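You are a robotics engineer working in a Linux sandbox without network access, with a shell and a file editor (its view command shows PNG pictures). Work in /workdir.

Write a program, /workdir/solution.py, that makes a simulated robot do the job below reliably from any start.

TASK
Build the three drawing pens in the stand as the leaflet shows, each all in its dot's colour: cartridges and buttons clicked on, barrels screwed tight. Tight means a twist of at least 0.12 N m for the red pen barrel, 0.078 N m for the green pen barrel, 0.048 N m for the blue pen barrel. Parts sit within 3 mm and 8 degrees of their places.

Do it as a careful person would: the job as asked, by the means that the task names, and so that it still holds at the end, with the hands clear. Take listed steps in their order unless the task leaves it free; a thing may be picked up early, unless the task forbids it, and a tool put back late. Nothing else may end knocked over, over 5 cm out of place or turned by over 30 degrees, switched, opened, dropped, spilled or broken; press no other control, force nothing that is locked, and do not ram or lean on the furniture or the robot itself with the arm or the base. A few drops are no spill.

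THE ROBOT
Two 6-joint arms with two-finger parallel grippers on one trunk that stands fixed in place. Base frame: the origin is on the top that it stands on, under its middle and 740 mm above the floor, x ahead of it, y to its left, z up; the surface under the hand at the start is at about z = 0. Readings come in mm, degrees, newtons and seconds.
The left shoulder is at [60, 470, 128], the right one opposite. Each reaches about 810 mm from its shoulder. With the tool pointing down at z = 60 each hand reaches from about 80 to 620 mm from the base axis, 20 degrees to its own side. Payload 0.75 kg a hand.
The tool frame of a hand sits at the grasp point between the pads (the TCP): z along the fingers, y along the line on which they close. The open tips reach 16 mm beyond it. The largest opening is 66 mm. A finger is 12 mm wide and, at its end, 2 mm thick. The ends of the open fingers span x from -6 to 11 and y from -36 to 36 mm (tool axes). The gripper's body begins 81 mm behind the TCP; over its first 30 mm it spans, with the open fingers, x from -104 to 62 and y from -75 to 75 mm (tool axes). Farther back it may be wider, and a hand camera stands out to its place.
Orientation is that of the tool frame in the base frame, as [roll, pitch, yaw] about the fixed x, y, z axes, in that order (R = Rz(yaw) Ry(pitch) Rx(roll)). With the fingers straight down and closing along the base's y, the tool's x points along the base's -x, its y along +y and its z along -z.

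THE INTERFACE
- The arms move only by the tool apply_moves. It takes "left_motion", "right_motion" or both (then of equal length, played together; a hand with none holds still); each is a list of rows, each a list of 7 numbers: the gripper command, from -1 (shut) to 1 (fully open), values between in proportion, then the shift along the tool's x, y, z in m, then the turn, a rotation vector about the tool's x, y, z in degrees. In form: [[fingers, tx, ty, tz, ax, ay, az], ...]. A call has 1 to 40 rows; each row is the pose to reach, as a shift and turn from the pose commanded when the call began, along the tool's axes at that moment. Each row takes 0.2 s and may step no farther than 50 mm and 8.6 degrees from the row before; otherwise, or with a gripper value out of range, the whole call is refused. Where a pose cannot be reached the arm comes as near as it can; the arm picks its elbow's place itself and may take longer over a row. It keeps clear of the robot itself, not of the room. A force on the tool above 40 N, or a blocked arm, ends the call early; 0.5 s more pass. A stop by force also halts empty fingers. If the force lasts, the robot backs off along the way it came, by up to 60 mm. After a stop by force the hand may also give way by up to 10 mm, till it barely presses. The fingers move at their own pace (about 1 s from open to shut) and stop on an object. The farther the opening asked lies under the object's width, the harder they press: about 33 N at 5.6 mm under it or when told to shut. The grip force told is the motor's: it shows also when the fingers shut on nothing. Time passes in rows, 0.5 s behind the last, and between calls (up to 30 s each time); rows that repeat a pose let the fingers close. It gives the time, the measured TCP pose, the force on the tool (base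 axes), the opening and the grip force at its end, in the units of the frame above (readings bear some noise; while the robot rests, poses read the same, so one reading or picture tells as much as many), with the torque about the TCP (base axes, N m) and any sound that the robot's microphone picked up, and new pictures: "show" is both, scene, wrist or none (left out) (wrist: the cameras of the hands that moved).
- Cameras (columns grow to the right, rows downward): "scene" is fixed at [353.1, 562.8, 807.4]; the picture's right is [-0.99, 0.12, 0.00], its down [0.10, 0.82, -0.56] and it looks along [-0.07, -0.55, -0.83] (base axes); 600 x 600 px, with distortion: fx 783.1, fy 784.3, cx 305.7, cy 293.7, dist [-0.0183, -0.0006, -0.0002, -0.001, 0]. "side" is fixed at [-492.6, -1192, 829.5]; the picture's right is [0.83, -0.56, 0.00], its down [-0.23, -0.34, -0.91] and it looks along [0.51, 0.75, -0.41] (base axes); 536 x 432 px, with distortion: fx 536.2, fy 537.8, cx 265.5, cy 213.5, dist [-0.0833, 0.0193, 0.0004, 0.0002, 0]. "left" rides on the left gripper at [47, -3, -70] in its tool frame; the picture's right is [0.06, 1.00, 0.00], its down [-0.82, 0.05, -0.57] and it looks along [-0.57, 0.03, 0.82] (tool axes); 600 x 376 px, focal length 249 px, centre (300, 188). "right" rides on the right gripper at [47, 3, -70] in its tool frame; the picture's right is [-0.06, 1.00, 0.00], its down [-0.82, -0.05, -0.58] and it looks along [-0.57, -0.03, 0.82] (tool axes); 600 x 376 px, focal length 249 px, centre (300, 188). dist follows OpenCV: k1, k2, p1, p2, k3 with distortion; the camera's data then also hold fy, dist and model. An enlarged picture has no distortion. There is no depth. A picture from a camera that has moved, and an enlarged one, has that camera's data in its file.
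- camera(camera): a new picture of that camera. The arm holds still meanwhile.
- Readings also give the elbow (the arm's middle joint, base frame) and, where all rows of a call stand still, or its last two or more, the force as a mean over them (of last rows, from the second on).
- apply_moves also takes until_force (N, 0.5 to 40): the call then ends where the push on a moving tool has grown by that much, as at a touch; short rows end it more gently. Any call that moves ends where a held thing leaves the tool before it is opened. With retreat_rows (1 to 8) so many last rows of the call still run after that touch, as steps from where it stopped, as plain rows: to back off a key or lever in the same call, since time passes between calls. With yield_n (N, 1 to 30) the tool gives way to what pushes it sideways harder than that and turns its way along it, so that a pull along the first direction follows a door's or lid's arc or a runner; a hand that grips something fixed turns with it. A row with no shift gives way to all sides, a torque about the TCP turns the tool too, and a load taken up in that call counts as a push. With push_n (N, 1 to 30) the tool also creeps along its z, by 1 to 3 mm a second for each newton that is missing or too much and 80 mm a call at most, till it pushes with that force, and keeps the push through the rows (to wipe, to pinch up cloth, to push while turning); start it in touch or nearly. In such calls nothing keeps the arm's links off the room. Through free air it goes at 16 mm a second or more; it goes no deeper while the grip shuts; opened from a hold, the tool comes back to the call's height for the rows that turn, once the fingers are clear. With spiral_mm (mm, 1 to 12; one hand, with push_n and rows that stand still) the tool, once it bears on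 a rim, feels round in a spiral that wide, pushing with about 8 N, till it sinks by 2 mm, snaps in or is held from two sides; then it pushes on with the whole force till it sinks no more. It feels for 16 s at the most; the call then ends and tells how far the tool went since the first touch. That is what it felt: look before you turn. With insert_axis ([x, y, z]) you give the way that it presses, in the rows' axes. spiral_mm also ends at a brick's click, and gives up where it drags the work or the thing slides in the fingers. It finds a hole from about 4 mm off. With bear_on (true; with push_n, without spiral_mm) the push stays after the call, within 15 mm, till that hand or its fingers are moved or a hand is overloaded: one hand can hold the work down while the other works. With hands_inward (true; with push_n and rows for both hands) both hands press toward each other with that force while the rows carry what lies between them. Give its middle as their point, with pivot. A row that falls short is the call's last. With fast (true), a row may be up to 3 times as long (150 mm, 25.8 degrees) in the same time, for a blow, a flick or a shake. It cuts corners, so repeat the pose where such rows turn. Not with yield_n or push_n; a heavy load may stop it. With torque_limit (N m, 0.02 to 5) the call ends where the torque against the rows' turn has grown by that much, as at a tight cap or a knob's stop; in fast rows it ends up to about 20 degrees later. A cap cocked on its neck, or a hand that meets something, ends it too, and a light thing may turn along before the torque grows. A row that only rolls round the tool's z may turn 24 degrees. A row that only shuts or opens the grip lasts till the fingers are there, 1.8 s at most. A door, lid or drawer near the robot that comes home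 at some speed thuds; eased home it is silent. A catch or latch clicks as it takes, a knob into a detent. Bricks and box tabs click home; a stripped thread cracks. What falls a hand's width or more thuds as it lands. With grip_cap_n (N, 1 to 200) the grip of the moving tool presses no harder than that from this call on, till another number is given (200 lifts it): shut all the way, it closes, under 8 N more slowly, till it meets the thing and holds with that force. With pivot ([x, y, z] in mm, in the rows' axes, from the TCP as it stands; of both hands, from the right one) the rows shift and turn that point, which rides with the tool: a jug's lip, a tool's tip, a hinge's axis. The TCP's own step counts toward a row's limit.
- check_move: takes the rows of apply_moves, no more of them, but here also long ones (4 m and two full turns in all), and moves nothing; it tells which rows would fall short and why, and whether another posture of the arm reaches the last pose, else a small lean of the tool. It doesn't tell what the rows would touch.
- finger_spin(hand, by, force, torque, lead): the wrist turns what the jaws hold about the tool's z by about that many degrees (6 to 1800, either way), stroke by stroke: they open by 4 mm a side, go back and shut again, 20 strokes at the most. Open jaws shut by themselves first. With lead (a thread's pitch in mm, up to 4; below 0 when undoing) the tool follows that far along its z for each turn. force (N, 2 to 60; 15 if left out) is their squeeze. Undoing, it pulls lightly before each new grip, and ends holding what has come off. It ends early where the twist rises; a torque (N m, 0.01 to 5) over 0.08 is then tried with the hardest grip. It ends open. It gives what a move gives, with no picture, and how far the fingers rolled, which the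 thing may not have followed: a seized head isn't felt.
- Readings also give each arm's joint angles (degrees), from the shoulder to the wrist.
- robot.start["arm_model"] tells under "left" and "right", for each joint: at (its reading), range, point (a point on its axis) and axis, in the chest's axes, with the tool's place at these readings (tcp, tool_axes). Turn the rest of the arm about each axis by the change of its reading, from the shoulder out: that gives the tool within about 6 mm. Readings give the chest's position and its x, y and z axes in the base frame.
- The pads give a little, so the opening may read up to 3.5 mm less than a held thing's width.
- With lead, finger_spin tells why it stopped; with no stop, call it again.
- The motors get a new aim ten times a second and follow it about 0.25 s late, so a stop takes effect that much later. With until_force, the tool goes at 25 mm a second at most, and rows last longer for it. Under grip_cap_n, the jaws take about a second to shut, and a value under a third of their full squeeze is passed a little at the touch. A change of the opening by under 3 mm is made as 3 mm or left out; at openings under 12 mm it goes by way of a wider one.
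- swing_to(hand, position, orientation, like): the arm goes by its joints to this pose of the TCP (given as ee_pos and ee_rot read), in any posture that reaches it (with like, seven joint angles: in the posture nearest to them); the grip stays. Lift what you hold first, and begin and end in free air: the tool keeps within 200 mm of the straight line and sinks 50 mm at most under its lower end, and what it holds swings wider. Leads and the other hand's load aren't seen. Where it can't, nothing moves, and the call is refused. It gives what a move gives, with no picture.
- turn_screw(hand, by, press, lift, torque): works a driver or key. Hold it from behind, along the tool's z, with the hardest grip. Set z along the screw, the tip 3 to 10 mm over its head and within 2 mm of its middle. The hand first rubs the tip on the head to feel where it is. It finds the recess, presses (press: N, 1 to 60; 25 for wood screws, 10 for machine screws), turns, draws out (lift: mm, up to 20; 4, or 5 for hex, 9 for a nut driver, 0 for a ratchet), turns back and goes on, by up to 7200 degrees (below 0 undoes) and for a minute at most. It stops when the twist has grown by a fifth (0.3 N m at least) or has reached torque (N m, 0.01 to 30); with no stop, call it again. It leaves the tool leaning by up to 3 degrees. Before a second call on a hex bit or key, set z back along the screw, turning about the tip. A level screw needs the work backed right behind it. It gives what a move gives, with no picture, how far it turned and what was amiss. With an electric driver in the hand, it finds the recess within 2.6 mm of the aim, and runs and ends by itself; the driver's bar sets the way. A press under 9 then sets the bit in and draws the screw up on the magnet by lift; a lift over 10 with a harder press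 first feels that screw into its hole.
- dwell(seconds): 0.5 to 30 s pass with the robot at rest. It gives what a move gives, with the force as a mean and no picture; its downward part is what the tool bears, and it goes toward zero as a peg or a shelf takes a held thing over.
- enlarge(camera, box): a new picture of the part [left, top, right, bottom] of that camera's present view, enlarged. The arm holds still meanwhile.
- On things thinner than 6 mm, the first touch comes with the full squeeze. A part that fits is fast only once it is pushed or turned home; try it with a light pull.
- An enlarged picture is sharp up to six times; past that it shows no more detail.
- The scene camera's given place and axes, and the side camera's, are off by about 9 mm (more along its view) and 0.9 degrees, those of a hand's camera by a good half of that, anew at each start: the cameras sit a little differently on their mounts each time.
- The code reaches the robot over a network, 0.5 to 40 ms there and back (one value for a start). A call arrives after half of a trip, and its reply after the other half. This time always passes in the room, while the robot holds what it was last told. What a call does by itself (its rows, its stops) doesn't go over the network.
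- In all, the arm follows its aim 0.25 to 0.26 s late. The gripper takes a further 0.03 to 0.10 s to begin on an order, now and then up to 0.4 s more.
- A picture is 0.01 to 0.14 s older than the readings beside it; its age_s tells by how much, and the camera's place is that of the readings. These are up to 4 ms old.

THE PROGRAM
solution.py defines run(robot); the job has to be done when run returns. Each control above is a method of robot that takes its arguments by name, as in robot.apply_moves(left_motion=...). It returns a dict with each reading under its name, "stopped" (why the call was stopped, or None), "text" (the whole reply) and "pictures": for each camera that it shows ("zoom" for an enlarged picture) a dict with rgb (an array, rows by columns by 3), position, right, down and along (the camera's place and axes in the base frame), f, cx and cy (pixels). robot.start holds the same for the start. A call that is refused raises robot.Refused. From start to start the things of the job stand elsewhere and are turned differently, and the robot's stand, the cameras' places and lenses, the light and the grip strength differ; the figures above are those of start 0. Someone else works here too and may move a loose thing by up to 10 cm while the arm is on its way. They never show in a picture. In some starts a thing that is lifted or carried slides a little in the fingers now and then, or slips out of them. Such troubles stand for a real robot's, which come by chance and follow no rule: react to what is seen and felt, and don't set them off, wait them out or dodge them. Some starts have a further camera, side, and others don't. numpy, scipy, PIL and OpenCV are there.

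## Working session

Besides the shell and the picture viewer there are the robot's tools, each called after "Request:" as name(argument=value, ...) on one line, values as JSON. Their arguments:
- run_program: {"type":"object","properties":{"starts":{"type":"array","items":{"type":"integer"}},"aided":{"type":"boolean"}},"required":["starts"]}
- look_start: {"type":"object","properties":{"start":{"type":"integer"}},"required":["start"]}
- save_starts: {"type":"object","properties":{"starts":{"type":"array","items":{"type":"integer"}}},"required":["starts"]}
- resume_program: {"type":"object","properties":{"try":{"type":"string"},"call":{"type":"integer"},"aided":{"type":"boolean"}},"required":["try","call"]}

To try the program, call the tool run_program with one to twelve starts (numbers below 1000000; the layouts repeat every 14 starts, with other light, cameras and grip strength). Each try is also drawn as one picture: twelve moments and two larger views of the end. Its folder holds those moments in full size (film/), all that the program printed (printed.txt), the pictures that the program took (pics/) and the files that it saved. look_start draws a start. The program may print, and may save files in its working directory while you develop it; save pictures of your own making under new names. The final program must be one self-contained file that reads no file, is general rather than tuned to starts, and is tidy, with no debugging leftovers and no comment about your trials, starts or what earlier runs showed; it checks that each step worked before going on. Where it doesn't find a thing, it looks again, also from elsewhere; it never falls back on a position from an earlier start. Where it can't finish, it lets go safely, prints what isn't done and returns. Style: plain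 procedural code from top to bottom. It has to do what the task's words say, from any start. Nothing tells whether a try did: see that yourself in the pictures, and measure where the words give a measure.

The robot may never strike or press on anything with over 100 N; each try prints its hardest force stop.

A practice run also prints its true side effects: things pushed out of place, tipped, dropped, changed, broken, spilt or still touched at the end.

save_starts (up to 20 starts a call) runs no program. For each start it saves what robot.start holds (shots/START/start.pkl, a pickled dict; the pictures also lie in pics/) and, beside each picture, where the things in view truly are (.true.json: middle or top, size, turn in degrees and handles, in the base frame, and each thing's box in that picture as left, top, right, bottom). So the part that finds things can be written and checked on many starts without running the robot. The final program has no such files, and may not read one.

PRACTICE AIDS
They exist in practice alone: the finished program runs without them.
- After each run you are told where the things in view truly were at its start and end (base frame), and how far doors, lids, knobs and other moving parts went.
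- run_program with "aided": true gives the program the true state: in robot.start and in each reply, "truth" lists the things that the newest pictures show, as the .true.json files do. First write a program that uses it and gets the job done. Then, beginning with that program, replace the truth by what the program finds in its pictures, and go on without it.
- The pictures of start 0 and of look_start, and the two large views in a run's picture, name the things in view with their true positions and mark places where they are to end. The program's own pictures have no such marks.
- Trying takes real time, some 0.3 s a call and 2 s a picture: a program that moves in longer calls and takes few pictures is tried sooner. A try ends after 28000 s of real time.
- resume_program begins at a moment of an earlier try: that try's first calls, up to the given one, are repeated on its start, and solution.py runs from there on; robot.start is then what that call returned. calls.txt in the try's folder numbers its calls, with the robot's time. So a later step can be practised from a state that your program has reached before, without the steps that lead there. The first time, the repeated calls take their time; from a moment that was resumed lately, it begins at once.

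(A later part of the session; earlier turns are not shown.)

```bash
cd /workdir && cat src/c_parts.py
```

```text
# ---------------------------------------------------------------- the parts

def piece(skin, *rings, corners=24):
    """A convex piece of a part, from the (z, radius) of its rings."""
    turns = np.radians(90 + np.arange(corners) * 360 / corners)
    points = np.vstack([np.c_[radius * np.cos(turns), radius * np.sin(turns), np.full(corners, z)]
                        for z, radius in rings])
    return Record(skin=skin, points=points, middle=(rings[0][0] + rings[-1][0]) / 2)


ANY_TILT = (0, 15, 30, 45, 50, -15, -30, -60)

# seat:    the height of the part's origin once it is built in
# lead_in: how far above its seat the part is clear of what it goes on
# entry:   how far above its seat it can land on a rim; sink: how much lower it has to be to count as entered
# tilts, heights: the hand's tilts and the heights on the part at which it is held to be built in
NIB = Record(kind="nib unit", low=-20.0, high=35.0, middle=11.0, radius=8.7, rest=7.5,
             seat=39.0, lead_in=29.0, entry=9.0, sink=1.4, push=9, clicks=False, proud=1.5,
             tilts=(45, 50), heights=(16.5,), spare_heights=(11.0, 6.0, 16.0),
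             bounds=((-20, 0, 4.5), (0, 22, 8.2), (22, 35, 4.5)),
             pieces=(piece("colour", (0, 7.3), (1.5, 8.66), (22, 8.66), corners=6),
                     piece("black", (-14, 1.5), (-5.5, 4.7), (0, 5.2)), piece("black", (22, 4.8), (28, 4.8)),
                     piece("black", (28, 2.3), (34, 2.3), (35, 1.5))))
CARTRIDGE = Record(kind="cartridge", low=0.0, high=48.0, middle=28.0, radius=4.5, rest=4.5,
                   seat=67.0, lead_in=7.0, entry=7.0, sink=1.0, push=21, clicks=True, proud=1.5,
                   tilts=ANY_TILT, heights=(34.0,), spare_heights=(24.0, 34.0, 14.0),
                   bounds=((0, 48, 4.5),),
                   pieces=(piece("colour", (8, 4.4), (46, 4.4), (48, 2.8)), piece("pale", (0, 4.4), (8, 4.4))))
BARREL = Record(kind="barrel", low=0.0, high=78.0, middle=38.0, radius=7.0, rest=7.0,
                seat=61.0, lead_in=54.0, entry=54.0, sink=2.5, push=6, clicks=False, proud=7.5,
                tilts=ANY_TILT, heights=(56.0,), spare_heights=(39.0, 25.0, 53.0),
                bounds=((0, 78, 7.0),),
                pieces=(piece("colour", (4, 7.0), (72, 7.0)), piece("pale", (0, 7.0), (4, 7.0)),
                        piece("black", (72, 4.3), (76.7, 4.3), (78, 3.0))))
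BUTTON = Record(kind="button", low=0.0, high=15.0, middle=7.5, radius=7.0, rest=7.0,
                seat=133.0, lead_in=6.0, entry=6.0, sink=2.0, push=15, clicks=True, proud=1.5,
                tilts=ANY_TILT, heights=(9.5, 12.0), spare_heights=(7.5, 11.0),
                bounds=((0, 15, 7.0),),
                pieces=(piece("colour", (0, 7.1), (13.5, 7.1), (15, 5.9)), piece("black", (-0.1, 4.5))))
SHAPES = (NIB, CARTRIDGE, BARREL, BUTTON)

# How far a part may be from where it is expected: along, then about its own x, y and z.
STANDING = np.array([5, 5, 0.7, 0.7, 0.7, 0.01])
LYING = np.array([0.7, 5, 5, 20, 2, 0.01])
LEANING = np.array([5, 5, 5, 15, 15, 15])
NARROW = (2.0, 1.5, 1.0)  # how far from an outline edges are sought, round by round, when the pose is nearly known


def lying(shape, middle, heading):
    """The pose of a part that lies on its side, with its upper end toward the heading."""
    place = (middle[0], middle[1], floor_at(middle) + shape.rest)
    return frame(place, (0, 0, heading)) @ pitch(90) @ frame((0, 0, -shape.middle))


def is_lying(pose):
    return abs(pose[2, 2]) < 0.8


def flipped(shape, pose):
    return pose @ frame((0, 0, shape.middle)) @ pitch(180) @ frame((0, 0, -shape.middle))


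def middle_of(shape, pose):
    return carry(pose, (0, 0, shape.middle))


def corners_of(shape, pose):
    return carry(pose, np.vstack([body.points[::3] for body in shape.pieces]))


def seat_of(part):
    return frame((SOCKET_X, ROWS[job.order.index(part.colour)], part.shape.seat), (0, 0, 30))


def part_below(part):
    stage = [shape.kind for shape in SHAPES].index(part.shape.kind)
    return job.parts[part.colour, SHAPES[stage - 1].kind] if stage else None


def missing():
    held = [arm.held[0] for arm in job.arms if arm.held is not None]
    return [part for part in job.parts.values() if part.pose is None and not any(part is load for load in held)]


# ---------------------------------------------------------------- fitting a part to pictures

def outline(shape, pose, view):
    """For each piece, points a millimetre apart on its outline, and their normals into the piece."""
    eye = carry(inv(pose), view.pose[:3, 3])
    step = view.f / norm(eye - (0, 0, shape.middle))
    hulls = []
    for body in shape.pieces:
        pixels = project(view, carry(pose, body.points))
        order = cv2.convexHull(pixels.astype(np.float32), returnPoints=False).ravel()
        sides = pixels[np.roll(order, -1)] - pixels[order]
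        hulls.append(Record(body=body, order=order, pixels=pixels[order], lengths=norm(sides, axis=1),
                            inward=unit(sides)[:, ::-1] * (-1, 1)))
    for hull in hulls:
        run = np.r_[0, np.cumsum(hull.lengths)]
        places = np.arange(step / 2, run[-1], step)
        side = np.searchsorted(run, places) - 1
        share = ((places - run[side]) / hull.lengths[side])[:, None]
        corners = hull.body.points[hull.order]
        points = corners[side] * (1 - share) + np.roll(corners, -1, axis=0)[side] * share
        pixels = project(view, carry(pose, points))
        free = np.ones(len(points), bool)
        for other in hulls:
            inside = ((pixels[:, None] - other.pixels) * other.inward).sum(2).min(1) > -0.3 * step
            beyond = (eye[2] - points[:, 2]) * (other.body.middle - hull.body.middle) > 0
            free &= ~(inside & beyond)
        yield hull.body.skin, points[free], hull.inward[side][free]


def find_edges(part, pose, view, solids, shift, width):
    """The picture's edges within width of the part's outline, how much of that is in sight, and where it is coloured."""
    eye = view.pose[:3, 3]
    scale = view.f / norm(middle_of(part.shape, pose) - eye)
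    found, tints, in_sight, cut_off = [np.zeros((0, 8))], [], 0, 0
    for skin, points, normals in outline(part.shape, pose, view):
        placed = carry(pose, points)
        pixels = project(view, placed) + (shift[:2] + shift[2] * normals) * scale
        framed = in_picture(view, pixels) & ~blocked(eye, placed, view.hands)
        shown = framed & ~blocked(eye, placed, solids)
        in_sight, cut_off = in_sight + shown.sum(), cut_off + (~framed).sum()
        if shown.any():
            points, pixels, normals = points[shown], pixels[shown], normals[shown]
            offsets, there = edges_across(view, part.colour if skin == "colour" else skin, pixels, normals,
                                          max(width * scale, 2.0), scale)
            found.append(np.c_[points, pixels + offsets[:, None] * normals, normals, offsets][there])
            if skin == "colour":
                within = pixels[:, None] + np.array([[1.5], [3.0]]) * scale * normals[:, None]
                tints += list(sample(layer(view, part.colour), within).max(1) > 0.06)
    found = np.vstack(found)
    return Record(points=found[:, :3], pixels=found[:, 3:5], normals=found[:, 5:7], scale=scale, in_sight=in_sight,
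                  cut_off=cut_off, agreeing=(np.abs(found[:, 7]) < 0.4 * scale + 0.4).sum(), tints=tints)


def fit_part(part, views, guess, spread, pivot=None, widths=(4.0, 2.5, 1.5, 1.0)):
    """Moves the part about a point on its axis until its outline lies on the pictures' edges.

    In each picture the outline may also be shifted a little, and narrowed by blur.
    """
    loads = [box for arm in job.arms if arm.held is not None and arm.held[0] is not part
             for box in boxes_round(arm.held[0].shape, tool_pose(arm) @ arm.held[1])]
    solids = box_planes(obstacles([other for other in job.parts.values() if other is part or (
        other.begun and other.colour == part.colour and other.shape.seat < part.shape.seat)]))
    solids = np.vstack([solids, box_planes(stack(loads))]) if loads else solids
    about = frame((0, 0, part.shape.middle if pivot is None else pivot))
    spread = np.r_[spread, np.ravel([(view.doubt, view.doubt, 0.12) for view in views])]

    def placed(values):
        return guess @ about @ nudge(values[:6]) @ inv(about)

    def edges_at(values, width):
        return [find_edges(part, placed(values), view, solids, shift, width)
                for view, shift in zip(views, values[6:].reshape(-1, 3))]

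    def misses(values):
        pose = placed(values)
        return np.concatenate([(((project(view, carry(pose, edge.points)) - edge.pixels) / edge.scale + shift[:2])
                                * edge.normals).sum(1) + shift[2]
                               for view, edge, shift in zip(views, edges, values[6:].reshape(-1, 3))])

    change = np.zeros(len(spread))
    for reach in widths:
        edges = edges_at(change, reach)
        change = robust_fit(misses, change, spread, max(0.2, reach / 4))[0]
    edges = edges_at(change, 0.8)
    agreeing, in_sight, cut_off = np.array([(edge.agreeing, edge.in_sight, edge.cut_off) for edge in edges]).T
    coloured = min(2 * np.mean(sum((edge.tints for edge in edges), [True])), 1.0)
    share = agreeing.sum() / (in_sight.sum() + 4)
    return Record(part=part, pose=placed(change), share=share, score=agreeing.sum() * coloured * share ** 2,
                  shares=(agreeing + 3) / (in_sight + 6), whole=cut_off.sum() < 0.2 * in_sight.sum(),
                  shifts=change[6:].reshape(-1, 3)[:, :2])


NO_FIT = Record(share=0, score=0, shares=np.zeros(1), whole=False)


def best_fit(fits):
    return max(fits, key=lambda fit: fit.score, default=NO_FIT)


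def fit_resting(views, guesses):
    """The best of the guesses (part, pose) for a part that stands or lies; with two views it may also lean."""
    def refit(part, pose, **options):
        fit = fit_part(part, views, pose, LYING if is_lying(pose) else STANDING, **options)
        fit.score *= 1.25 if pose[2, 2] > 0.8 else 1.0
        return fit

    rough = sorted((refit(*guess, widths=(5.0, 3.0)) for guess in guesses), key=lambda fit: -fit.score)[:4]
    fits = [refit(fit.part, pose) for fit in rough for pose in (fit.pose, flipped(fit.part.shape, fit.pose))
            if pose is fit.pose or is_lying(pose) or fit.part.shape is BUTTON]
    fits += [refit(*guess, widths=NARROW) for guess in guesses[:1]]
    for fit in sorted(fits, key=lambda fit: -fit.score)[:3]:
        if best_fit(fits).share < 0.8:
            fits += [refit(fit.part, frame(1.5 * spin(turn)[:3, 0]) @ fit.pose, widths=NARROW)
                     for turn in range(0, 360, 60)]
    firm = best_fit(fits)
    if len(views) < 2 or not fits or firm.shares.min() > 0.85:
        return firm
    seen = best_fit(fit_part(fit.part, views[:1], fit.pose, LEANING) for fit in fits)
    nearer = unit(views[0].pose[:3, 3] - middle_of(seen.part.shape, seen.pose))
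    leaning = best_fit(fit_part(seen.part, views, frame(step * nearer) @ seen.pose, LEANING, widths=(5, 4, 3, 2, 1))
                       for step in (-5, 0, 5, 10, 15))
    return leaning if leaning.score > 1.3 * firm.score else firm


# ---------------------------------------------------------------- finding the parts

def guesses_for(part, view, blob):
    """Poses of the part that would show as this patch of colour."""
    shape, centre = part.shape, blob.mean(0)
    poses = []
    for level in {top for *_, top in FIXTURES}:
        upright, flat = on_level(view, centre, level + shape.middle), on_level(view, blob, level + shape.rest)
        if floor_at(upright) == level and shape is not NIB:
            poses.append(frame(upright - (0, 0, shape.middle)))
        if floor_at(flat.mean(0)) == level:
            longest = bearing(np.linalg.eigh(np.cov(flat[:, :2].T))[1][:, 1])
            turns = range(0, 180, 30) if shape is NIB or shape is BUTTON else (0,)
            poses += [lying(shape, flat.mean(0), longest + turn) for turn in turns]
    places = [frame(hole) for hole in RACK_HOLES if shape is CARTRIDGE or shape is BARREL]
    places += [raised(seat_of(part), rise) for rise in (0, 4, 8) if part.begun]
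    for pose in places:
        middle = middle_of(shape, pose)
        if norm(on_level(view, centre, middle[2]) - middle) < 30:
            poses.append(pose)
    return [(part, pose) for pose in poses]


def unexplained(view, colour, blob):
    """What is left of a patch without the dots and the parts whose places are known."""
    known = [corners_of(part.shape, part.pose) for part in job.parts.values()
             if part.colour == colour and part.pose is not None]
    known.append(piece(colour, (0, 9.0)).points + DOTS[job.order.index(colour)])
    mask = np.zeros(view.rgb.shape[:2], np.uint8)
    for points in known:
        cv2.fillConvexPoly(mask, cv2.convexHull(project(view, points).astype(np.int32)), 1)
    columns, rows = blob.astype(int).T
    return blob[cv2.dilate(mask, np.ones((7, 7), np.uint8))[rows, columns] == 0]


def spot_parts(arm):
    """Takes a close look at each patch of colour in the hand's view that may be a missing part."""
    view = snap(arm)[0]
    gauge(arm, view)
    eye, screens = view.pose[:3, 3], np.vstack([box_planes(stack([leaflet_box()])), view.hands])
    for colour in COLOURS:
        for blob in blobs(view, colour):
            wanted = [part for part in missing() if part.colour == colour]
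            blob = unexplained(view, colour, blob)
            if not wanted or len(blob) < 14 or not in_picture(view, blob).all():
                continue
            spots = on_level(view, blob, BOARD_TOP + 7)
            spot = spots.mean(0)
            if norm(spot - eye) > 480 or np.ptp(spots, axis=0).max() > 170 or blocked(eye, spot[None], screens)[0]:
                continue
            close = zoom(arm.side, view, spots, 22.0)
            fit = fit_resting([close], [guess for part in wanted for guess in guesses_for(part, view, blob)])
            if fit.whole and fit.share > 0.62 and fit.score > 20:
                fit.part.pose, fit.part.view = fit.pose, close
    return view


def lookouts(spots):
    """Postures from which a hand looks down on the table, each with the spots that it sees well from there."""
    found, solids = [], box_planes(obstacles())
    for arm, x, y in itertools.product(job.arms, (-90, 70), (-280, -100, 100, 280)):
        steep = [q for q, way in viewpoints(arm, np.array([x, y, BOARD_TOP]), 290, 70.0) if way[2] < -0.8]
        for q in steep[::len(steep) // 20 + 1]:
            tool = tool_pose(arm, q)
            eye = carry(tool, arm.mount[:3, 3])
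            seen = in_field(tool @ arm.mount, spots) & (norm(spots - eye, axis=1) < 420)
            seen &= unit(spots - eye)[:, 2] < -0.65
            seen[seen] = ~blocked(eye, spots[seen], np.vstack([solids, hand_planes(tool, FULL_OPENING - 12)]))
            found.append(Record(arm=arm, q=q, seen=seen))
    return found


def search():
    """Looks over the table from place to place, first round where a part was lost, until none is missing."""
    spots = np.array([(x, y, floor_at((x, y)) + 10) for x in range(-250, 160, 25) for y in range(-450, 451, 25)])
    weights = np.where(spots[:, 2] > BOARD_TOP, 1.0, 0.2)
    for part in missing():
        if part.last_seen is not None:
            weights += 12 * np.exp(-norm(spots[:, :2] - part.last_seen[:2], axis=1) / 70)
    options = lookouts(spots)
    for _ in range(14):
        if not missing():
            return
        best = max(options, key=lambda o: weights[o.seen].sum() * (1 - 0.1 * effort(o.arm, o.q)))
        options = [o for o in options if o.arm is not best.arm or np.abs(o.q - best.q).max() > 12]
        weights[best.seen] *= 0.2
        park(other_arm(best.arm))
        best.arm.grip = FULL_OPENING
        travel(best.arm, best.q, 45.0)
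        spot_parts(best.arm)


def lose(part, pose):
    part.last_seen, part.pose, part.view = middle_of(part.shape, pose), None, None


def look_again(arm, part):
    """Measures a resting part from close by, together with the picture that it was found in; else looks round."""
    close = look_at([arm], corners_of(part.shape, part.pose))[0][0]
    close.doubt = 0.3
    guesses = [(part, part.pose)]
    for blob in blobs(close, part.colour)[:1]:
        guesses += guesses_for(part, close, blob[::5])
    if part.view is not None:
        part.view.doubt = 2.0
        fit = fit_resting([close, part.view], guesses)
        if fit.shares.min() > 0.45 and fit.score > 15:
            part.pose = fit.pose
            return
    fit = fit_resting([close], guesses)
    if fit.share > 0.5 and fit.score > 15:
        part.pose, part.view = fit.pose, close
    else:
        lose(part, part.pose)
        spot_parts(arm)
```

```bash
cd /workdir && cat src/e_plan.py
```

```text
# ---------------------------------------------------------------- planning grips

RISE = 45.0


def hold(shape, tilt, height, on_floor):
    """The tool's pose in a part's frame; on a lying part the fingers end short of the floor."""
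    slant = np.radians(tilt)
    depth = 6.0
    if on_floor:
        depth = min(depth, (shape.rest - 1.6 - 5.1 * abs(np.cos(slant))) / max(abs(np.sin(slant)), 0.01))
    return frame((0, 0, height)) @ pitch(180 + tilt) @ frame((-PAD_X, 0, depth - FINGER_TIP[2]))


def gape(shape):
    return 2 * shape.radius + 9


def turns_of(shape):
    return range(0, 360, 60 if shape is NIB else 10)


def turned_like(pose, model, step=0.01):
    """The pose turned about its own z, by a multiple of step, to come nearest to the model."""
    between = inv(pose) @ model
    angle = bearing((between[0, 0] + between[1, 1], between[1, 0] - between[0, 1]))
    return pose @ spin(step * round(angle / step))


def merit(arm, tool, opening, boxes, rise=RISE):
    """How well the hand can come straight down to the pose: up to 0 with room all round, or None."""
    q = joints_for(arm, tool, 1.0)
    above = None if q is None else joints_for(arm, raised(tool, rise), 1.0)
    if above is None or np.abs(above - q).max() > 45:
        return None
    balls = arm_balls(arm, q, opening) + (0, 0, 3, 0)
    balls[2 * len(FINGER_BALLS):, 3] += 4
    room = gaps(balls, boxes).min()
    if room < 1.2:
        return None
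    spare = np.minimum(np.minimum(q, above) - JOINT_LOW, JOINT_HIGH - np.maximum(q, above)) * (1, 1, 0.4, 1, 0.6, 2)
    cost = max(0.0, 3.6 - room) * 3 + max(0.0, 12 - spare.min()) / 4 + (abs(q[3]) + abs(q[5]) / 3) / 300
    return -cost - 1.5 * sum(np.abs(above - mishap).max() < 15 for mishap in arm.mishaps)


def best_of(options):
    return max((option for option in options if option is not None and option.merit is not None),
               key=lambda option: option.merit, default=None)


def best_turn(arm, shape, pose, grip, boxes, turns, rise=RISE):
    """The turn of the pose about its axis at which the grip suits the arm best."""
    options = []
    for turn in turns:
        turned = pose @ spin(turn)
        value = merit(arm, turned @ grip, gape(shape), boxes, rise)
        if value is not None:
            options.append(Record(pose=turned, merit=value - 8 * abs(turned[2, 1]) * is_lying(pose)))
    return best_of(options)


def turns_to_take(shape, pose, slants=(0,)):
    """Turns about a resting part's axis; on a lying part they leave both fingers about level."""
    if not is_lying(pose):
        return turns_of(shape)
    level = np.degrees(np.arctan2(pose[2, 1], pose[2, 0]))
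    return [level + half + slant for half in (0, 180) for slant in slants]


def ways_to_build_in(part, on_floor, boxes):
    """Each arm and grip that can bring the part into its place, with the best of the turns it may have there."""
    shape, found = part.shape, []
    for arm, tilt, height in itertools.product(job.arms, shape.tilts, shape.heights):
        grip = hold(shape, tilt, height, on_floor)
        seat = best_turn(arm, shape, seat_of(part), grip, boxes, turns_of(shape), shape.lead_in + 18)
        if seat is not None:
            cost = abs(tilt) / 40 + (tilt < 0) + 0.3 * (height != shape.heights[0])
            found.append(Record(arm=arm, grip=grip, place=seat.pose, merit=seat.merit - cost))
    return found


def direct_move(part, pose, ways, boxes):
    """The best of the ways to build the part in by which it can also be taken from the pose."""
    plans = []
    for way in ways:
        take = best_turn(way.arm, part.shape, pose, way.grip, boxes, turns_to_take(part.shape, pose))
        if take is not None:
            plans.append(Record(arm=way.arm, grip=way.grip, take=take.pose, place=way.place, kind="build",
                                merit=way.merit + take.merit))
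    return best_of(plans)


def free_spots(part, boxes):
    """Poses on the front of the board from which the part can go straight to its place, the best first."""
    shape, spots = part.shape, []
    ways = {flat: sorted(ways_to_build_in(part, flat, boxes), key=lambda way: -way.merit)[:4] for flat in (True, False)}
    for x, y in itertools.product((-95, -120), range(-300, 301, 50)):
        poses = [lying(shape, (x, y), heading) for heading in range(0, 360, 20)]
        for pose in poses + [frame((x, y, BOARD_TOP))] * (shape is not NIB):
            axis = carry(pose, np.outer(np.linspace(shape.low, shape.high, 5), (0, 0, 1)))
            if gaps(np.c_[axis[:, :2], np.full((5, 2), (BOARD_TOP + 21, 20))], boxes).min() > 0:
                onward = direct_move(part, pose, ways[is_lying(pose)], boxes)
                if onward is not None:
                    spots.append(Record(pose=pose, merit=onward.merit - abs(y - seat_of(part)[1, 3]) / 300))
    return sorted(spots, key=lambda spot: -spot.merit)


def way_to_put_down(arm, shape, grip, spots, boxes):
    best = None
    for spot in spots:
        if best is not None and spot.merit < best.merit + 0.3:
            break
        put = best_turn(arm, shape, spot.pose, grip, boxes, turns_to_take(shape, spot.pose))
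        if put is not None:
            best = best_of([best, Record(pose=put.pose, merit=put.merit + spot.merit)])
    return best


def detour(part, boxes):
    """A move to a free spot, for a part that cannot be taken as it has to be held in the end."""
    shape, pose = part.shape, part.pose
    plans = []
    for arm, tilt, height in itertools.product(job.arms, range(-135, 150, 15), shape.spare_heights):
        grip = hold(shape, tilt, height, abs(tilt) > 30)
        take = best_turn(arm, shape, pose, grip, boxes, turns_to_take(shape, pose, (0, -10, 10, -20, 20)))
        if take is not None:
            cost = abs(take.pose[2] @ grip[:, 2] + 1) * 3 + 0.5 * (height != shape.spare_heights[0])
            plans.append(Record(arm=arm, grip=grip, take=take.pose, kind="shift", merit=take.merit - cost))
    plans = sorted(plans, key=lambda plan: -plan.merit)[:14]
    spots = free_spots(part, boxes) if plans else []
    for plan in plans:
        put = way_to_put_down(plan.arm, shape, plan.grip, spots, boxes)
        plan.place, plan.merit = (None, None) if put is None else (put.pose, plan.merit + put.merit)
    return best_of(plans)


def way_out(part, boxes):
    """A stroke of the shut fingers on top of a hemmed-in part that draws it into the open."""
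    shape, pose = part.shape, part.pose
    middle = middle_of(shape, pose)
    top = np.r_[middle[:2], middle[2] + shape.rest if is_lying(pose) else corners_of(shape, pose)[:, 2].max()]
    walls = obstacles([part], floor_at(middle))
    balls = np.array([(*carry(pose, (0, 0, z)), radius) for low, high, radius in shape.bounds
                      for z in np.linspace(low + 3, high - 3, 4)])
    strokes = []
    for heading, length in itertools.product(range(0, 360, 15), (16, 26)):
        shift = length * spin(heading)[:3, 0]
        rooms = [gaps(balls + np.r_[share * shift, 0], walls).min() for share in (0, 0.25, 0.5, 1)]
        if min(rooms) > min(rooms[0], 0) - 0.3 and floor_at(middle + shift * (1 + 12 / length)) == floor_at(middle):
            room = gaps(np.r_[middle + shift, shape.radius][None], walls)[0]
            strokes.append(Record(shift=shift, merit=min(room, 22) + rooms[1] - length / 10))
    plans = []
    for stroke in sorted(strokes, key=lambda stroke: -stroke.merit)[:4]:
        for arm, heading, tilt in itertools.product(job.arms, range(0, 360, 20), (0, 20, -20, 40, -40)):
            tool = frame(top, (0, 0, heading)) @ pitch(180 + tilt) @ frame((5 * np.sign(tilt) - PAD_X, 0, -16))
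            merits = [merit(arm, frame(share * stroke.shift) @ tool, 0.0, boxes) for share in (0, 1)]
            if None not in merits:
                plans.append(Record(arm=arm, grip=inv(pose) @ tool, take=pose, place=frame(stroke.shift) @ pose,
                                    kind="drag", merit=stroke.merit / 4 + min(merits) - abs(tilt) / 15))
    return best_of(plans)


def plan_move(part):
    """How to take the part to its place; where that is tight or out of reach, into the open first."""
    boxes = obstacles([part])
    plan = direct_move(part, part.pose, ways_to_build_in(part, is_lying(part.pose), boxes), boxes)
    if plan is None or (plan.merit < -6 and not part.shifted):
        plan = best_of([detour(part, boxes), plan])
    if plan is None or (plan.merit < -8 and not part.shifted):
        plan = way_out(part, boxes) or plan
    if plan is None:
        raise Setback(f"no hand gets at the {part.name}")
    return plan
```

```bash
cd /workdir && cat src/f_work.py
```

```text
# ---------------------------------------------------------------- taking and putting down

def rise(arm, height):
    """Lifts the hand straight up, by less where the arm does not reach that high."""
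    for share in (1.0, 0.7, 0.4):
        goal = raised(tool_pose(arm), share * height)
        if line_to(arm, goal) is not None:
            slide(arm, goal)
            return
    raise Setback(f"the {arm.side} hand cannot rise")


def let_go(arm):
    part, in_tool = arm.held
    send(arm, [(arm.aim + arm.q) / 2, arm.q])
    part.pose, part.view, arm.held = tool_pose(arm) @ in_tool, None, None
    set_grip(arm, gape(part.shape))
    rise(arm, RISE)


def approach(part):
    """Brings a hand over the part and makes sure that it still lies as the plan takes it to."""
    doubted = np.full(3, np.inf)
    for _ in range(6):
        if part.pose is None:
            search()
        if part.pose is None:
            raise Setback(f"the {part.name} is nowhere to be seen")
        plan, expected = plan_move(part), middle_of(part.shape, part.pose)
        park(other_arm(plan.arm))
        plan.arm.grip = gape(part.shape)
        travel(plan.arm, joints_for(plan.arm, raised(plan.take @ plan.grip, RISE)))
        look_again(plan.arm, part)
        if part.pose is None:
            if norm(expected - doubted) < 2.5:
                part.pose = plan.take
                return plan
            doubted = expected
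            continue
        found = turned_like(part.pose, plan.take)
        if norm(middle_of(part.shape, found) - expected) < 4 and angle_between(found[:3, 2], plan.take[:3, 2]) < 8:
            if plan.kind == "drag":
                plan.place = plan.place @ inv(plan.take) @ found
            plan.take = found
            return plan
    raise Setback(f"the {part.name} does not stay where it was seen")


def drag(part, plan):
    arm, start = plan.arm, plan.take @ plan.grip
    set_grip(arm, 0.0)
    slide(arm, raised(start, 7))
    settle(arm, raised(start, 7), (PAD_X, 0, 16), within=1.0, height=2.0)
    slide(arm, raised(start, -3.5), 3.0, touching=True)
    path = line_to(arm, raised(plan.place @ plan.grip, -3.5), raised(start, -3.5), 4.0)
    if path is None:
        raise Setback(f"the {arm.side} arm cannot draw the {part.name} out")
    follow(arm, path, 3.0, touching=True)
    part.pose, part.view = plan.place, None
    rise(arm, RISE)


def pick_up(part, plan):
    arm, shape, goal = plan.arm, part.shape, plan.take @ plan.grip
    clear = np.clip(corners_of(shape, plan.take)[:, 2].max() - carry(goal, (PAD_X, 0, FINGER_TIP[2]))[2] + 7, 10, RISE)
    slide(arm, raised(goal, clear))
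    settle(arm, raised(goal, clear), within=1.2, height=2.5)
    slide(arm, goal, 6.0)
    if not settle(arm, goal, tries=12):
        raise Setback(f"the fingers do not get round the {part.name}")
    set_grip(arm, 0.0)
    if not 1.35 * shape.radius < arm.opening < 2 * shape.radius + 1.5:
        raise Setback(f"the fingers missed the {part.name}")
    arm.held, part.pose = (part, inv(plan.grip)), None
    rise(arm, RISE + 20 * (shape is BARREL and part.begun))


def put_down(arm, place):
    part, in_tool = arm.held
    goal = place @ inv(in_tool)
    travel(arm, joints_for(arm, raised(goal, RISE)))
    slide(arm, raised(goal, 8))
    slide(arm, goal, 4.0)
    settle(arm, goal, within=4.0, tries=3)
    let_go(arm)
    part.shifted = True


# ---------------------------------------------------------------- lining up a held part

def post_watcher(arm, points, posts):
    """Brings the free hand to where its camera sees the points from the side, and not as from earlier posts."""
    watcher, centre = other_arm(arm), np.mean(points, axis=0)
    tool = tool_pose(arm)
    sweep = [joints_for(arm, raised(tool, height)) for height in (-70, -20, 25)]
    worker = np.vstack([arm_balls(arm, q, 35.0) for q in sweep + [arm.q] if q is not None])
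    pen = [part for part in job.parts.values() if part.begun and norm(seat_of(part)[:2, 3] - centre[:2]) < 20]
    solids = np.vstack([box_planes(obstacles(pen)), hand_planes(tool, arm.opening)])
    own_way, swing_way = unit(centre - carry(tool, arm.mount[:3, 3])), unit(np.cross(tool[:3, 1], (0, 0, 1)))
    watcher.grip, options = FULL_OPENING, []
    for distance in (150, 190, 240, 300):
        for q, way in viewpoints(watcher, centre, distance, 22.0):
            if gap_between(arm_balls(watcher, q, FULL_OPENING), worker) > 35:
                seen = 1 - blocked(centre - distance * way, points, solids).mean()
                fresh = min([1.0] + [0.3 + norm(way - earlier) for earlier in posts])
                across = (1 - (way @ own_way) ** 2) * (1 - way[2] ** 2) * (1 - 0.5 * (way @ swing_way) ** 2)
                value = seen ** 2 * across * fresh / (distance + 200)
                options.append(Record(q=q, way=way, merit=value * (1 - 0.05 * effort(watcher, q))))
    for option in sorted(options, key=lambda option: -option.merit)[:12]:
        if free_way(watcher, option.q, 20.0) is not None:
            posts.append(option.way)
            travel(watcher, option.q)
            return
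    raise Setback("the other hand has no place to watch from")


def rim_of(pose, height, radius):
    return carry(pose, piece(None, (height, radius), corners=12).points)


def step_aside(arm, tool, rim):
    """The shift from the tool's pose that lets the hand's own camera see the rim past the held part."""
    part, in_tool = arm.held
    across, boxes = unit(np.cross(tool[:3, 1], (0, 0, 1))), obstacles()
    options = [Record(shift=np.eye(4), merit=0.0)]
    for offset in (0, 8, -8, 16, -16) if part_below(part) else ():
        moved = frame(offset * across) @ tool
        q, camera = joints_for(arm, moved), moved @ arm.mount
        if q is not None and gaps(arm_balls(arm, q, arm.opening, arm.held), boxes).min() > 4:
            solids = np.vstack([box_planes(stack(boxes_round(part.shape, moved @ in_tool))),
                                hand_planes(moved, arm.opening)])
            seen = in_field(camera, rim) & ~blocked(camera[:3, 3], rim, solids)
            options.append(Record(shift=frame(offset * across), merit=seen.mean() - abs(offset) / 60))
    return best_of(options).shift


def fit_in_pen(part, views, guess, play):
    """Fits a part of a pen, which may lean about its socket; play is the doubt about its height."""
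    spread = np.array([1.0, 1.0, play, 3.0, 3.0, 2.0 if part.shape is NIB else 0.01])
    about = frame((0, 0, STAND_TOP - 4 - part.shape.seat))
    leans = [(0, 0, 0)] + [spin(turn)[:3, 0] * 3 for turn in range(0, 360, 60)]
    best = NO_FIT
    for lean in leans:
        start = guess @ about @ frame(turn=lean) @ inv(about)
        best = best_fit([best, fit_part(part, views, start, spread, about[2, 3], (5.0, 3.0, 2.0, 1.5, 1.0))])
        if best.shares.min() > 0.7:
            break
    return best


def fit_in_hand(arm, views):
    """Fits the held part, which may have slid or swung between the pads."""
    part, in_tool = arm.held
    shape = part.shape
    height = carry(inv(in_tool), (PAD_X, 0, 10))[2]
    about = frame((0, 0, height))
    askew = shape is NIB and arm.opening < 15.2
    spread = np.array([3.0, 1.5, 4.0, 0.7, 2.0 if shape is BUTTON else 5.0,
                       10.0 if askew else 2.0 if shape is NIB else 0.01])
    expected = tool_pose(arm) @ in_tool
    best = fit_part(part, views, expected, spread, height, NARROW)
    for slip, swing in itertools.product((0, -6, 6, -12, 12), (0, -12, 12)):
        moved = expected @ about @ frame((0, 0, slip), (0, swing, 0)) @ inv(about)
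        best = best_fit([best] + [fit_part(part, views, moved @ spin(turn), spread, height)
                                  for turn in ((0, 15, 30, -15) if askew else (0,))])
        if best.share > 0.78 and best.shares.min() > 0.62:
            break
    return best


def agree_with(fit, closes, others):
    """Shifts further pictures from the same moment as far as the fit had to shift its own."""
    for close, other, shift in zip(closes, others, fit.shifts):
        other.pose, other.doubt = close.pose @ frame((*-shift, 0)), 0.15


def line_up(arm, place):
    """Measures the held part against what it goes on, with both hands' cameras; gives the pose that it has to take."""
    part, in_tool = arm.held
    below, seat = part_below(part), seat_of(part)
    targets = [corners_of(part.shape, tool_pose(arm) @ in_tool)]
    targets += [corners_of(below.shape, below.pose)] if below else []
    pictures = look_at([arm, other_arm(arm)], *targets)
    if below:
        fit = fit_in_pen(below, pictures[1], below.pose, 1.0)
        if fit.shares.min() < 0.35 or fit.share < 0.5:
            return None
        agree_with(fit, pictures[1], pictures[0])
        below.pose = fit.pose
        mouth = carry(fit.pose, (0, 0, part.shape.seat + part.shape.entry - below.shape.seat))
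        seat[:3, 3] = mouth - (0, 0, part.shape.entry)
    fit = fit_in_hand(arm, pictures[0])
    if fit.share < 0.5:
        return None
    arm.held = part, inv(tool_pose(arm)) @ fit.pose
    return turned_like(seat, place @ inv(in_tool) @ arm.held[1], 60 if part.shape is NIB else 0.01)


# ---------------------------------------------------------------- building a part in

def rates(arm, point):
    """How far a point that rides with the tool moves for a degree of each joint."""
    here = carry(tool_pose(arm), point)
    return np.array([carry(tool_pose(arm, arm.q + 0.01 * step), point) - here for step in np.eye(6)]).T / 0.01


def leaning_aim(arm, q, point, force):
    """The aim at which the soft joints, standing at q, press the point down with the force."""
    sinking = -rates(arm, point)[2]
    torques = force * np.degrees(sinking) / 1000
    return q + np.degrees(torques / STIFFNESS) + np.sign(sinking) * slack(q) * (0, 1, 1, 0, 0, 0)


def peck(arm, place):
    """Sets the held part down lightly on its place; tells whether it went in rather than landing on the rim.

    Joints that turn back jump. So the part is steered over the place by the light joints, and
    lowered by the shoulder alone.
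    """
    part, in_tool = arm.held
    shape, point = part.shape, in_tool[:3, 3]
    mouth = place[:3, 3] + (0, 0, shape.entry)
    hover = raised(place, shape.entry + 5) @ inv(in_tool)
    slide(arm, raised(hover, 3), 6.0)
    slide(arm, hover)
    steady, light = joints_for(arm, hover, -3.0), np.array([0.4, 0, 0, 1, 1, 0])
    for tolerance in np.linspace(0.45, 1.2, 20):
        moves, offset = rates(arm, point), mouth - carry(tool_pose(arm), point)
        fall = moves[:, 1] / moves[2, 1]
        miss = (offset - fall * offset[2])[:2]
        if norm(miss) < tolerance:
            break
        step = light * (np.linalg.pinv((moves - np.outer(fall, moves[2]))[:2] * light) @ miss)
        height = moves[2] @ step - offset[2]
        if not 3 < height < 8:
            step[1] = (5 - height) / moves[2, 1]
        aim = arm.q + step + np.sign(step) * slack(arm.q) * (np.abs(step) * norm(moves, axis=0) > 0.15)
        aim[[2, 5]] = steady[[2, 5]]
        send(arm, [aim])
    else:
        return False
    aim, shoulder = arm.q.copy(), np.eye(6)[1]
    aim[[2, 5]] = steady[[2, 5]]
    drop = (offset[2] - 4) / moves[2, 1]
    send(arm, [aim + shoulder * (slack(arm.q)[1] + share * drop) for share in (0.5, 1.0)])
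    check_hold(arm)
    return carry(tool_pose(arm), point)[2] < mouth[2] - shape.sink


def enter(arm, place):
    """Lines the held part up and tries it on its place until it goes in; gives the pose in which it did."""
    part = arm.held[0]
    shape, posts = part.shape, []

    def hover():
        return raised(place, shape.lead_in + 16) @ inv(arm.held[1])

    travel(arm, joints_for(arm, hover()))
    for attempt in range(12):
        mouth = np.vstack([rim_of(place, shape.entry + height, 4.8) for height in (0.5, -5 * (shape is not NIB))])
        aside = step_aside(arm, hover(), mouth)
        slide(arm, hover())
        slide(arm, aside @ hover())
        if attempt % 3 == 0:
            end = [rim_of(aside @ hover() @ arm.held[1], height, shape.radius) for height in (0, 6)]
            post_watcher(arm, np.vstack(end + [mouth]), posts)
        measured = line_up(arm, place)
        if measured is None:
            continue
        place = measured
        off = six_of(inv(tool_pose(arm)) @ aside @ hover())
        if norm(off[:3]) > 9 or norm(off[3:]) > 6:
            continue
        for offset in (0.0, 0.9 * (attempt > 0)):
            if peck(arm, frame(offset * spin(137 * attempt)[:3, 0]) @ place):
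                return place
    raise Setback(f"the {part.name} does not go on")


def press_home(arm, place):
    """Presses the entered part straight down, harder step by step; tells whether it clicked."""
    part, in_tool = arm.held
    shape, clicks = part.shape, job.clicks
    if shape is BARREL:
        place = turned_like(seat_of(part), place)
        slide(arm, raised(place, 7) @ inv(in_tool), 4.0, touching=True)
    for force in range(0, shape.push + 1, 3):
        goal = place.copy()
        goal[2, 3] = (tool_pose(arm) @ in_tool)[2, 3] - 1
        q = joints_for(arm, goal @ inv(in_tool), -5.0)
        reply = send(arm, np.linspace(arm.aim, leaning_aim(arm, arm.q if q is None else q, in_tool[:3, 3], force), 3)[1:])
        check_hold(arm)
        if reply["stopped"] or job.clicks > clicks:
            break
    return job.clicks > clicks


def inspect(arm, part):
    """How far above its seat the part stands, as both hands see it."""
    for _ in range(2):
        views = look_at([arm, other_arm(arm)], corners_of(part.shape, part.pose))[0]
        for view in views:
            view.doubt = min(view.doubt, 1.0)
        fit = fit_in_pen(part, views, part.pose, 4.0)
        if fit.share > 0.55:
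            part.pose = fit.pose
            return fit.pose[2, 3] - part.shape.seat
        post_watcher(arm, corners_of(part.shape, part.pose), [])
    lose(part, part.pose)
    raise Setback(f"the {part.name} is not in its place")


def build_in(part):
    for _ in range(5):
        plan = approach(part)
        if plan.kind == "drag":
            drag(part, plan)
            continue
        pick_up(part, plan)
        if plan.kind == "build":
            break
        put_down(plan.arm, plan.place)
    else:
        raise Setback(f"the {part.name} cannot be taken the right way")
    arm, shape = plan.arm, part.shape
    part.begun = True
    for _ in range(3):
        if press_home(arm, enter(arm, plan.place)) or not shape.clicks:
            break
        rise(arm, shape.lead_in + 16)
    else:
        raise Setback(f"the {part.name} does not click")
    let_go(arm)
    part.seated = shape.clicks
    part.seated = inspect(arm, part) < shape.proud or shape.clicks
    if not part.seated:
        raise Setback(f"the {part.name} stands too high")


# ---------------------------------------------------------------- screwing a barrel tight

GRIP_HEIGHT, STROKE, STROKE_OPENING = 125.0, 150.0, 32.0


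def screwing_pose(arm, part, roll):
    """The tool's pose upright over the pen, with the wrist rolled to the given angle."""
    socket = seat_of(part)[:3, 3]
    out = bearing(socket - carry(arm.base, arm.shoulder))
    return frame((socket[0], socket[1], GRIP_HEIGHT), (0, 0, out)) @ pitch(180) @ spin(roll)


def roll_by(arm, angle, step, **options):
    count = int(np.ceil(abs(angle) / step))
    return send(arm, [arm.aim + np.eye(6)[5] * angle * (i + 1) / count for i in range(count)], **options)


def grip_barrel(arm, part):
    """Winds the open hand back round the barrel, grips it where it is seen, and stands it upright."""
    upright = screwing_pose(arm, part, -STROKE)
    roll_by(arm, joints_for(arm, upright)[5] - arm.aim[5] - 0.01, 20)
    views = look_at([arm], corners_of(part.shape, part.pose))[0]
    views[0].doubt = 0.2
    fit = fit_in_pen(part, views, part.pose, 1.5)
    if fit.share > 0.55:
        part.pose = fit.pose
    axis = carry(part.pose, (0, 0, GRIP_HEIGHT - part.pose[2, 3]))
    goal = upright @ frame((carry(inv(upright), axis)[0] - 1.0, 0, 0))
    slide(arm, goal)
    settle(arm, goal, height=2.0, tries=4)
    set_grip(arm, 0.0)
    if not 11 < arm.opening < 15.5:
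        raise Setback(f"the fingers missed the {part.name}")
    send(arm, [leaning_aim(arm, joints_for(arm, upright @ frame((-0.5, 0, 0))), (0, 0, 0), 3)], rest=1)


def tighten(arm, wanted):
    """Turns on in small steps until the twist is as wanted, or so far that the pads slip; gives the twist reached.

    The twist is told both by the wrist's reading and by how far the soft wrist trails its aim.
    """
    send(arm, [leaning_aim(arm, arm.q, (0, 0, 0), 3)])
    twists, peak = [], 0.0
    while peak < wanted and len(twists) < 13 and arm.aim[5] < JOINT_HIGH[5] - 3:
        roll_by(arm, 2.5, 2.5, rest=1)
        twists.append((STIFFNESS[5] * np.radians(arm.aim[5] - arm.q[5] - 0.4) + arm.twist - 0.03) / 2)
        peak = max(peak, sum(twists[-2:]) / 2)
    return peak


def screw_tight(part):
    needed = TIGHT[part.colour]
    boxes = obstacles([part])
    choice = best_of(Record(arm=arm, merit=merit(arm, screwing_pose(arm, part, 0), STROKE_OPENING, boxes))
                     for arm in job.arms)
    if choice is None:
        raise Setback(f"no hand reaches over the {part.name}")
    arm = choice.arm
    park(other_arm(arm))
    arm.grip = STROKE_OPENING
    start = screwing_pose(arm, part, -STROKE)
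    travel(arm, joints_for(arm, raised(start, RISE)))
    slide(arm, start, 6.0)
    peaks = []
    for _ in range(9):
        grip_barrel(arm, part)
        peak = 0.0
        while peak < 0.06 and arm.q[5] < STROKE - 25:
            if not roll_by(arm, STROKE - 10 - arm.aim[5], 6, torque_limit=0.06)["stopped"]:
                break
            peak = tighten(arm, 1.3 * needed + 0.045)
        send(arm, [arm.q])
        set_grip(arm, STROKE_OPENING)
        if peak > 0.06:
            peaks.append(peak)
        if peak > 1.3 * needed + 0.02 or len(peaks) == 3:
            break
    rise(arm, RISE)
    post_watcher(arm, rim_of(seat_of(part), 2, 8.0), [])
    if inspect(arm, part) > 1.8 or max(peaks, default=0) < needed:
        raise Setback(f"the {part.name} is not tight")
```

```bash
cd /workdir && cat src/g_run.py; cat exp/full.py; cat exp/drops.py; cat exp/hooks.py
```

```text
# ---------------------------------------------------------------- the job

def clear_hand(arm):
    """After a setback: takes the hand up and away, and puts down what it still holds."""
    arm.mishaps.append(arm.q.copy())
    send(arm, [arm.q], rest=1)
    if arm.held is not None and arm.opening < arm.held[0].shape.radius:
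        lose(arm.held[0], tool_pose(arm) @ arm.held[1])
        arm.held = None
    if arm.held is None and arm.grip < STROKE_OPENING - 10:
        set_grip(arm, max(arm.opening + 8, 18))
    if tool_pose(arm)[2, 3] < 190:
        rise(arm, min(70, 200 - tool_pose(arm)[2, 3]))
    if arm.held is not None:
        part, in_tool = arm.held
        park(other_arm(arm))
        boxes = obstacles()
        spots = [Record(pose=raised(spot.pose, height), merit=spot.merit - 2 * height)
                 for height, spot in itertools.product((0, 4, 10), free_spots(part, boxes))]
        put = way_to_put_down(arm, part.shape, inv(in_tool), spots, boxes)
        if put is None:
            raise Setback(f"there is no place to put the {part.name} down")
        put_down(arm, put.pose)


def attempt(step, *arguments):
    """Tries a step, and tells whether it worked; if not, the hands are made ready for another try."""
    try:
        step(*arguments)
        return True
    except (Setback, job.robot.Refused) as trouble:
        print(trouble)
    if step is not clear_hand:
        for arm in sorted(job.arms, key=lambda arm: arm.held is not None):
            attempt(clear_hand, arm) or attempt(clear_hand, arm)
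    return False


def get_ready():
    for arm in job.arms[::-1]:
        follow(arm, [np.r_[arm.q[0], PARK[1:]], PARK])
    find_stand()
    for arm in job.arms:
        learn_arm(arm)
        park(arm)


def finish(part):
    for arm in job.arms:
        if arm.held is not None:
            clear_hand(arm)
    if not part.seated:
        build_in(part)
    if part.shape is BARREL:
        screw_tight(part)
    part.done = True


def run(robot):
    job.robot, job.stand, job.clicks = robot, np.eye(4), 0
    job.parts = {(colour, shape.kind): Record(colour=colour, shape=shape, name=f"{colour} {shape.kind}", pose=None,
                                              view=None, last_seen=None, shifted=False, begun=False, seated=False,
                                              done=False)
                 for shape in SHAPES for colour in COLOURS}
    job.arms = [make_arm(side) for side in ("left", "right")]
    if attempt(get_ready) or attempt(get_ready):
        attempt(search)
        for shape, _, colour in itertools.product(SHAPES, range(5), COLOURS):
            part = job.parts[colour, shape.kind]
            if not part.done and (shape is NIB or part_below(part).done):
                attempt(finish, part)
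    for arm in job.arms:
        attempt(park, arm)
    undone = [part.name for part in job.parts.values() if not part.done]
    print("Not built in: " + ", ".join(undone) if undone else "All three pens are built.")

_follow=follow; _todo={}
def follow(arm,path,*a,**k):
    if not _todo:
        rng=np.random.default_rng(int(abs(job.robot.start['left_ee_pos'][0]*10+job.robot.start['pictures']['scene']['position'][0]*100)))
        _todo['rng']=rng
        for s in SHAPES: _todo[COLOURS[rng.integers(3)],s.kind]=rng.uniform(0,1)
    if arm.held is not None and _key(arm.held[0]) in _todo and len(path)>8:
        i=max(1,int(_todo.pop(_key(arm.held[0]))*len(path)))
        _follow(arm,path[:i],*a,**k)
        dbg('RELEASE',arm.held[0].name,np.round(middle_of(arm.held[0].shape,tool_pose(arm)@arm.held[1])))
        set_grip(arm,26); set_grip(arm,0.); check_hold(arm)
        return _follow(arm,path[i-1:],*a,**k)
    return _follow(arm,path,*a,**k)


# ======== development hooks
import pickle as _pk, time as _tm, traceback as _tb, os as _os
np.set_printoptions(precision=2,suppress=True,linewidth=200)
def _log(*a):
    with open('log.txt','a') as f: print(*a,file=f)
def dbg(*a): _log('[%d t%.0f]'%(job.robot.n,job.robot.t),*a)
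class _Rec:
    def __init__(s,robot): s._r=robot; s.start=robot.start; s.Refused=robot.Refused; s.n=0; s.last=robot.start; s.t=0; s.truth={}
    def __getattr__(s,name):
        def f(**k):
            s.n+=1
            try: r=getattr(s._r,name)(**k)
            except s.Refused as e: _log('   [%d REFUSED]'%s.n,e,''.join(_tb.format_stack(limit=6))); raise
            s.t=r.get('time_s',s.t)
            if r.get('pictures') and 'truth' in r: s.truth={t['name']:t for t in r['truth']}
            if 'time_s' in r: s.last=r
            extra=[l[:150] for l in r['text'].split('\n') if not l.startswith(('left_','right_','chest','time_s','left joints','right joints','stopped in')) and name!='enlarge']
            if extra or r['stopped']: _log('   [%d t%.0f %s]'%(s.n,s.t,name),(r['stopped'] or '')[:110],extra)
            return r
        return f
def slim(view): return view and Record(**{**view.__dict__,'layers':{},'rgb':cv2.imencode('.png',view.rgb)[1]})
def save_state(tag):
    for p in job.parts.values():
        if p.view is not None: p.view.layers={}
    _pk.dump({k:v for k,v in job.__dict__.items() if k!='robot'},open('state_%s.pkl'%tag,'wb'))
def load_state(robot,path):
    job.__dict__.update(_pk.load(open(path,'rb'))); job.robot=_Rec(robot)
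    for p in job.parts.values(): p.shape=[s for s in SHAPES if s.kind==p.shape.kind][0]
def keep(tag,**k):
    _pk.dump(dict(k,parts={n:Record(**{**p.__dict__,'shape':p.shape.kind,'view':None}) for n,p in job.parts.items()},order=job.order,
                  loads=[(a.held and ((a.held[0].colour,a.held[0].shape.kind),a.held[1]),tool_pose(a),a.opening) for a in job.arms],truth=job.robot.truth),open('k%04d_%s.pkl'%(job.robot.n,tag),'wb'))
def brief(fit):
    if not hasattr(fit,'part'): return 'nothing'
    P=fit.pose; return '%s o %s mid %s ax %s head %.0f sc %.0f sh %s shift %s%s'%(fit.part.name,np.round(P[:3,3],1),np.round(middle_of(fit.part.shape,P),1),np.round(P[:2,2]*57.3,1),bearing(P[:3,2]),fit.score,fit.shares,np.round(fit.shifts.ravel(),1),'' if fit.whole else ' cut')
def _key(p): return (p.colour,p.shape.kind)
def _wrap(name,after=None,before=None):
    f=globals()[name]
    def g(*a,**k):
        if before: before(*a,**k)
        t=_tm.process_time()
        try: r=f(*a,**k)
        except Setback as e:
            if not hasattr(e,'told'): e.told=1; dbg('SETBACK in',name,e)
            raise
        if after: after(r,_tm.process_time()-t,*a,**k)
        return r
    globals()[name]=g
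def _rest(r,t,views,guesses):
    keep('rest%d'%len(views),views=[slim(v) for v in views],guesses=[(_key(p),g) for p,g in guesses],out=hasattr(r,'part') and (_key(r.part),r.pose)); dbg('  rest',brief(r))
def _pen(r,t,part,views,guess,play):
    keep('pen',views=[slim(v) for v in views],part=_key(part),guess=guess,play=play,out=hasattr(r,'part') and (_key(r.part),r.pose)); dbg('  pen',brief(r),[v.doubt for v in views])
def _hand(r,t,arm,views):
    keep('hand',views=[slim(v) for v in views],arm=job.arms.index(arm),out=hasattr(r,'part') and (_key(r.part),r.pose))
    dbg('  hand',brief(r),hasattr(r,'pose') and np.round(six_of(inv(tool_pose(arm)@arm.held[1])@r.pose),1),'open',arm.opening)
_wrap('fit_resting',_rest); _wrap('fit_in_pen',_pen); _wrap('fit_in_hand',_hand)
_wrap('plan_move',lambda p,t,part: dbg('plan',part.name,p.arm.side,p.kind,'merit %.1f'%p.merit,'tilt %.0f'%angle_between(-p.grip[:3,2],np.array([0,0,1.])),'q',np.round(joints_for(p.arm,p.place@p.grip,-9)),'cpu %.1f'%t))
_wrap('pick_up',lambda r,t,part,p: dbg('picked',p.arm.opening))
_wrap('drag',lambda r,t,part,p: dbg('dragged by',(p.place-p.take)[:3,3]))
_wrap('put_down',lambda r,t,arm,place: dbg('put down',place[:3,3]))
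_wrap('post_watcher',lambda r,t,arm,pts,posts: dbg('  post',posts[-1],'dist %.0f'%norm(carry(tool_pose(other_arm(arm)),other_arm(arm).mount[:3,3])-np.mean(pts,axis=0)),'cpu %.1f'%t))
def _rel(arm,place): P=tool_pose(arm)@arm.held[1]; return np.round(P[:3,3]-place[:3,3],1),np.round(P[:2,2]*57.3,1)
_n0=[0]
_wrap('peck',lambda r,t,arm,place: dbg('  peck','IN' if r else 'rim','n',job.robot.n-_n0[0],*_rel(arm,place)),lambda *a:_n0.__setitem__(0,job.robot.n))
_wrap('press_home',lambda r,t,arm,place: dbg('  press',r,'n',job.robot.n-_n0[0],*_rel(arm,place)),lambda *a:_n0.__setitem__(0,job.robot.n))
_wrap('inspect',lambda r,t,arm,part: dbg('  inspect %.1f'%r))
_wrap('grip_barrel',lambda r,t,arm,part: dbg('  grip',arm.side,arm.opening,tool_pose(arm)[:3,3]))
_wrap('roll_by',lambda r,t,arm,angle,step,**o: step<10 and dbg('    roll %.0f q6 %.1f lag %.2f Mz %.2f open %.1f'%(angle,arm.q[5],arm.aim[5]-arm.q[5],arm.twist,arm.opening),tool_pose(arm)[:3,3]))
_wrap('tighten',lambda r,t,arm,w: dbg('  tighten %.3f wanted %.3f'%(r,w)))
_wrap('learn_arm',lambda r,t,arm: dbg(arm.side,len(arm.sightings),arm.errors))
_wrap('search',lambda r,t: dbg('searched, missing',[p.name for p in missing()]))
_wrap('finish',lambda r,t,part: dbg('DONE',part.name),lambda part:(save_state('%04d'%job.robot.n),dbg('BEGIN',part.name)))
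_wrap('clear_hand',None,lambda arm: dbg('clear hand',arm.side))
_wrap('get_ready'); _wrap('park')
_run=run
def run(robot): _run(_Rec(robot))
def carry_on():
    for shape, _, colour in itertools.product(SHAPES, range(5), COLOURS):
        part = job.parts[colour, shape.kind]
        if not part.done and (shape is NIB or part_below(part).done):
            attempt(finish, part)
    for arm in job.arms: attempt(park, arm)
    print([part.name for part in job.parts.values() if not part.done])
_wrap('settle',lambda r,t,arm,goal,*a,**k: (not r or job.robot.n-_n0[0]>5) and dbg('  settle',r,job.robot.n-_n0[0],np.round(tool_pose(arm)[:3,3]-goal[:3,3],1),np.round(six_of(inv(goal)@tool_pose(arm))[3:],1)),lambda *a,**k:_n0.__setitem__(0,job.robot.n))
```

```bash
cd /workdir && ls runs | tail -30 && for d in runs/033_start*; do echo "== $d"; tail -2 $d/printed.txt; grep -c RELEASE $d/log.txt; done; grep -n "press False" runs/033_start*/log.txt | awk '{print}' | grep -E " [5-9]\.[0-9] ?\]" | head
```

```text
029_start3
030_start0
030_start1
030_start10
030_start4
030_start5
030_start6
030_start7
030_start8
031_start7
032_start15
032_start16
032_start17
032_start18
032_start19
032_start20
032_start21
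032_start23
032_start24
032_start25
032_start26
032_start27
033_start28
033_start30
033_start31
033_start33
033_start36
033_start37
033_start38
033_start40
== runs/033_start28
no hand gets at the red button
Not built in: red button
4
== runs/033_start30
the green button left the fingers
All three pens are built.
4
== runs/033_start31
the red button left the fingers
All three pens are built.
4
== runs/033_start33
the green button cannot be taken the right way
Not built in: blue cartridge, blue barrel, blue button
4
== runs/033_start36
the red button cannot be taken the right way
Not built in: red button
4
== runs/033_start37
the red button left the fingers
All three pens are built.
4
== runs/033_start38
no hand gets at the green button
Not built in: blue barrel, green button, blue button
4
== runs/033_start40
the red button left the fingers
All three pens are built.
4
runs/033_start38/log.txt:33:[143 t383]   press False n 4 [-0.4 -0.4  6.6] [1.2 0.3]
runs/033_start38/log.txt:69:[255 t560]   press False n 4 [-0.1  0.4  5.4] [-0.8 -1. ]
```

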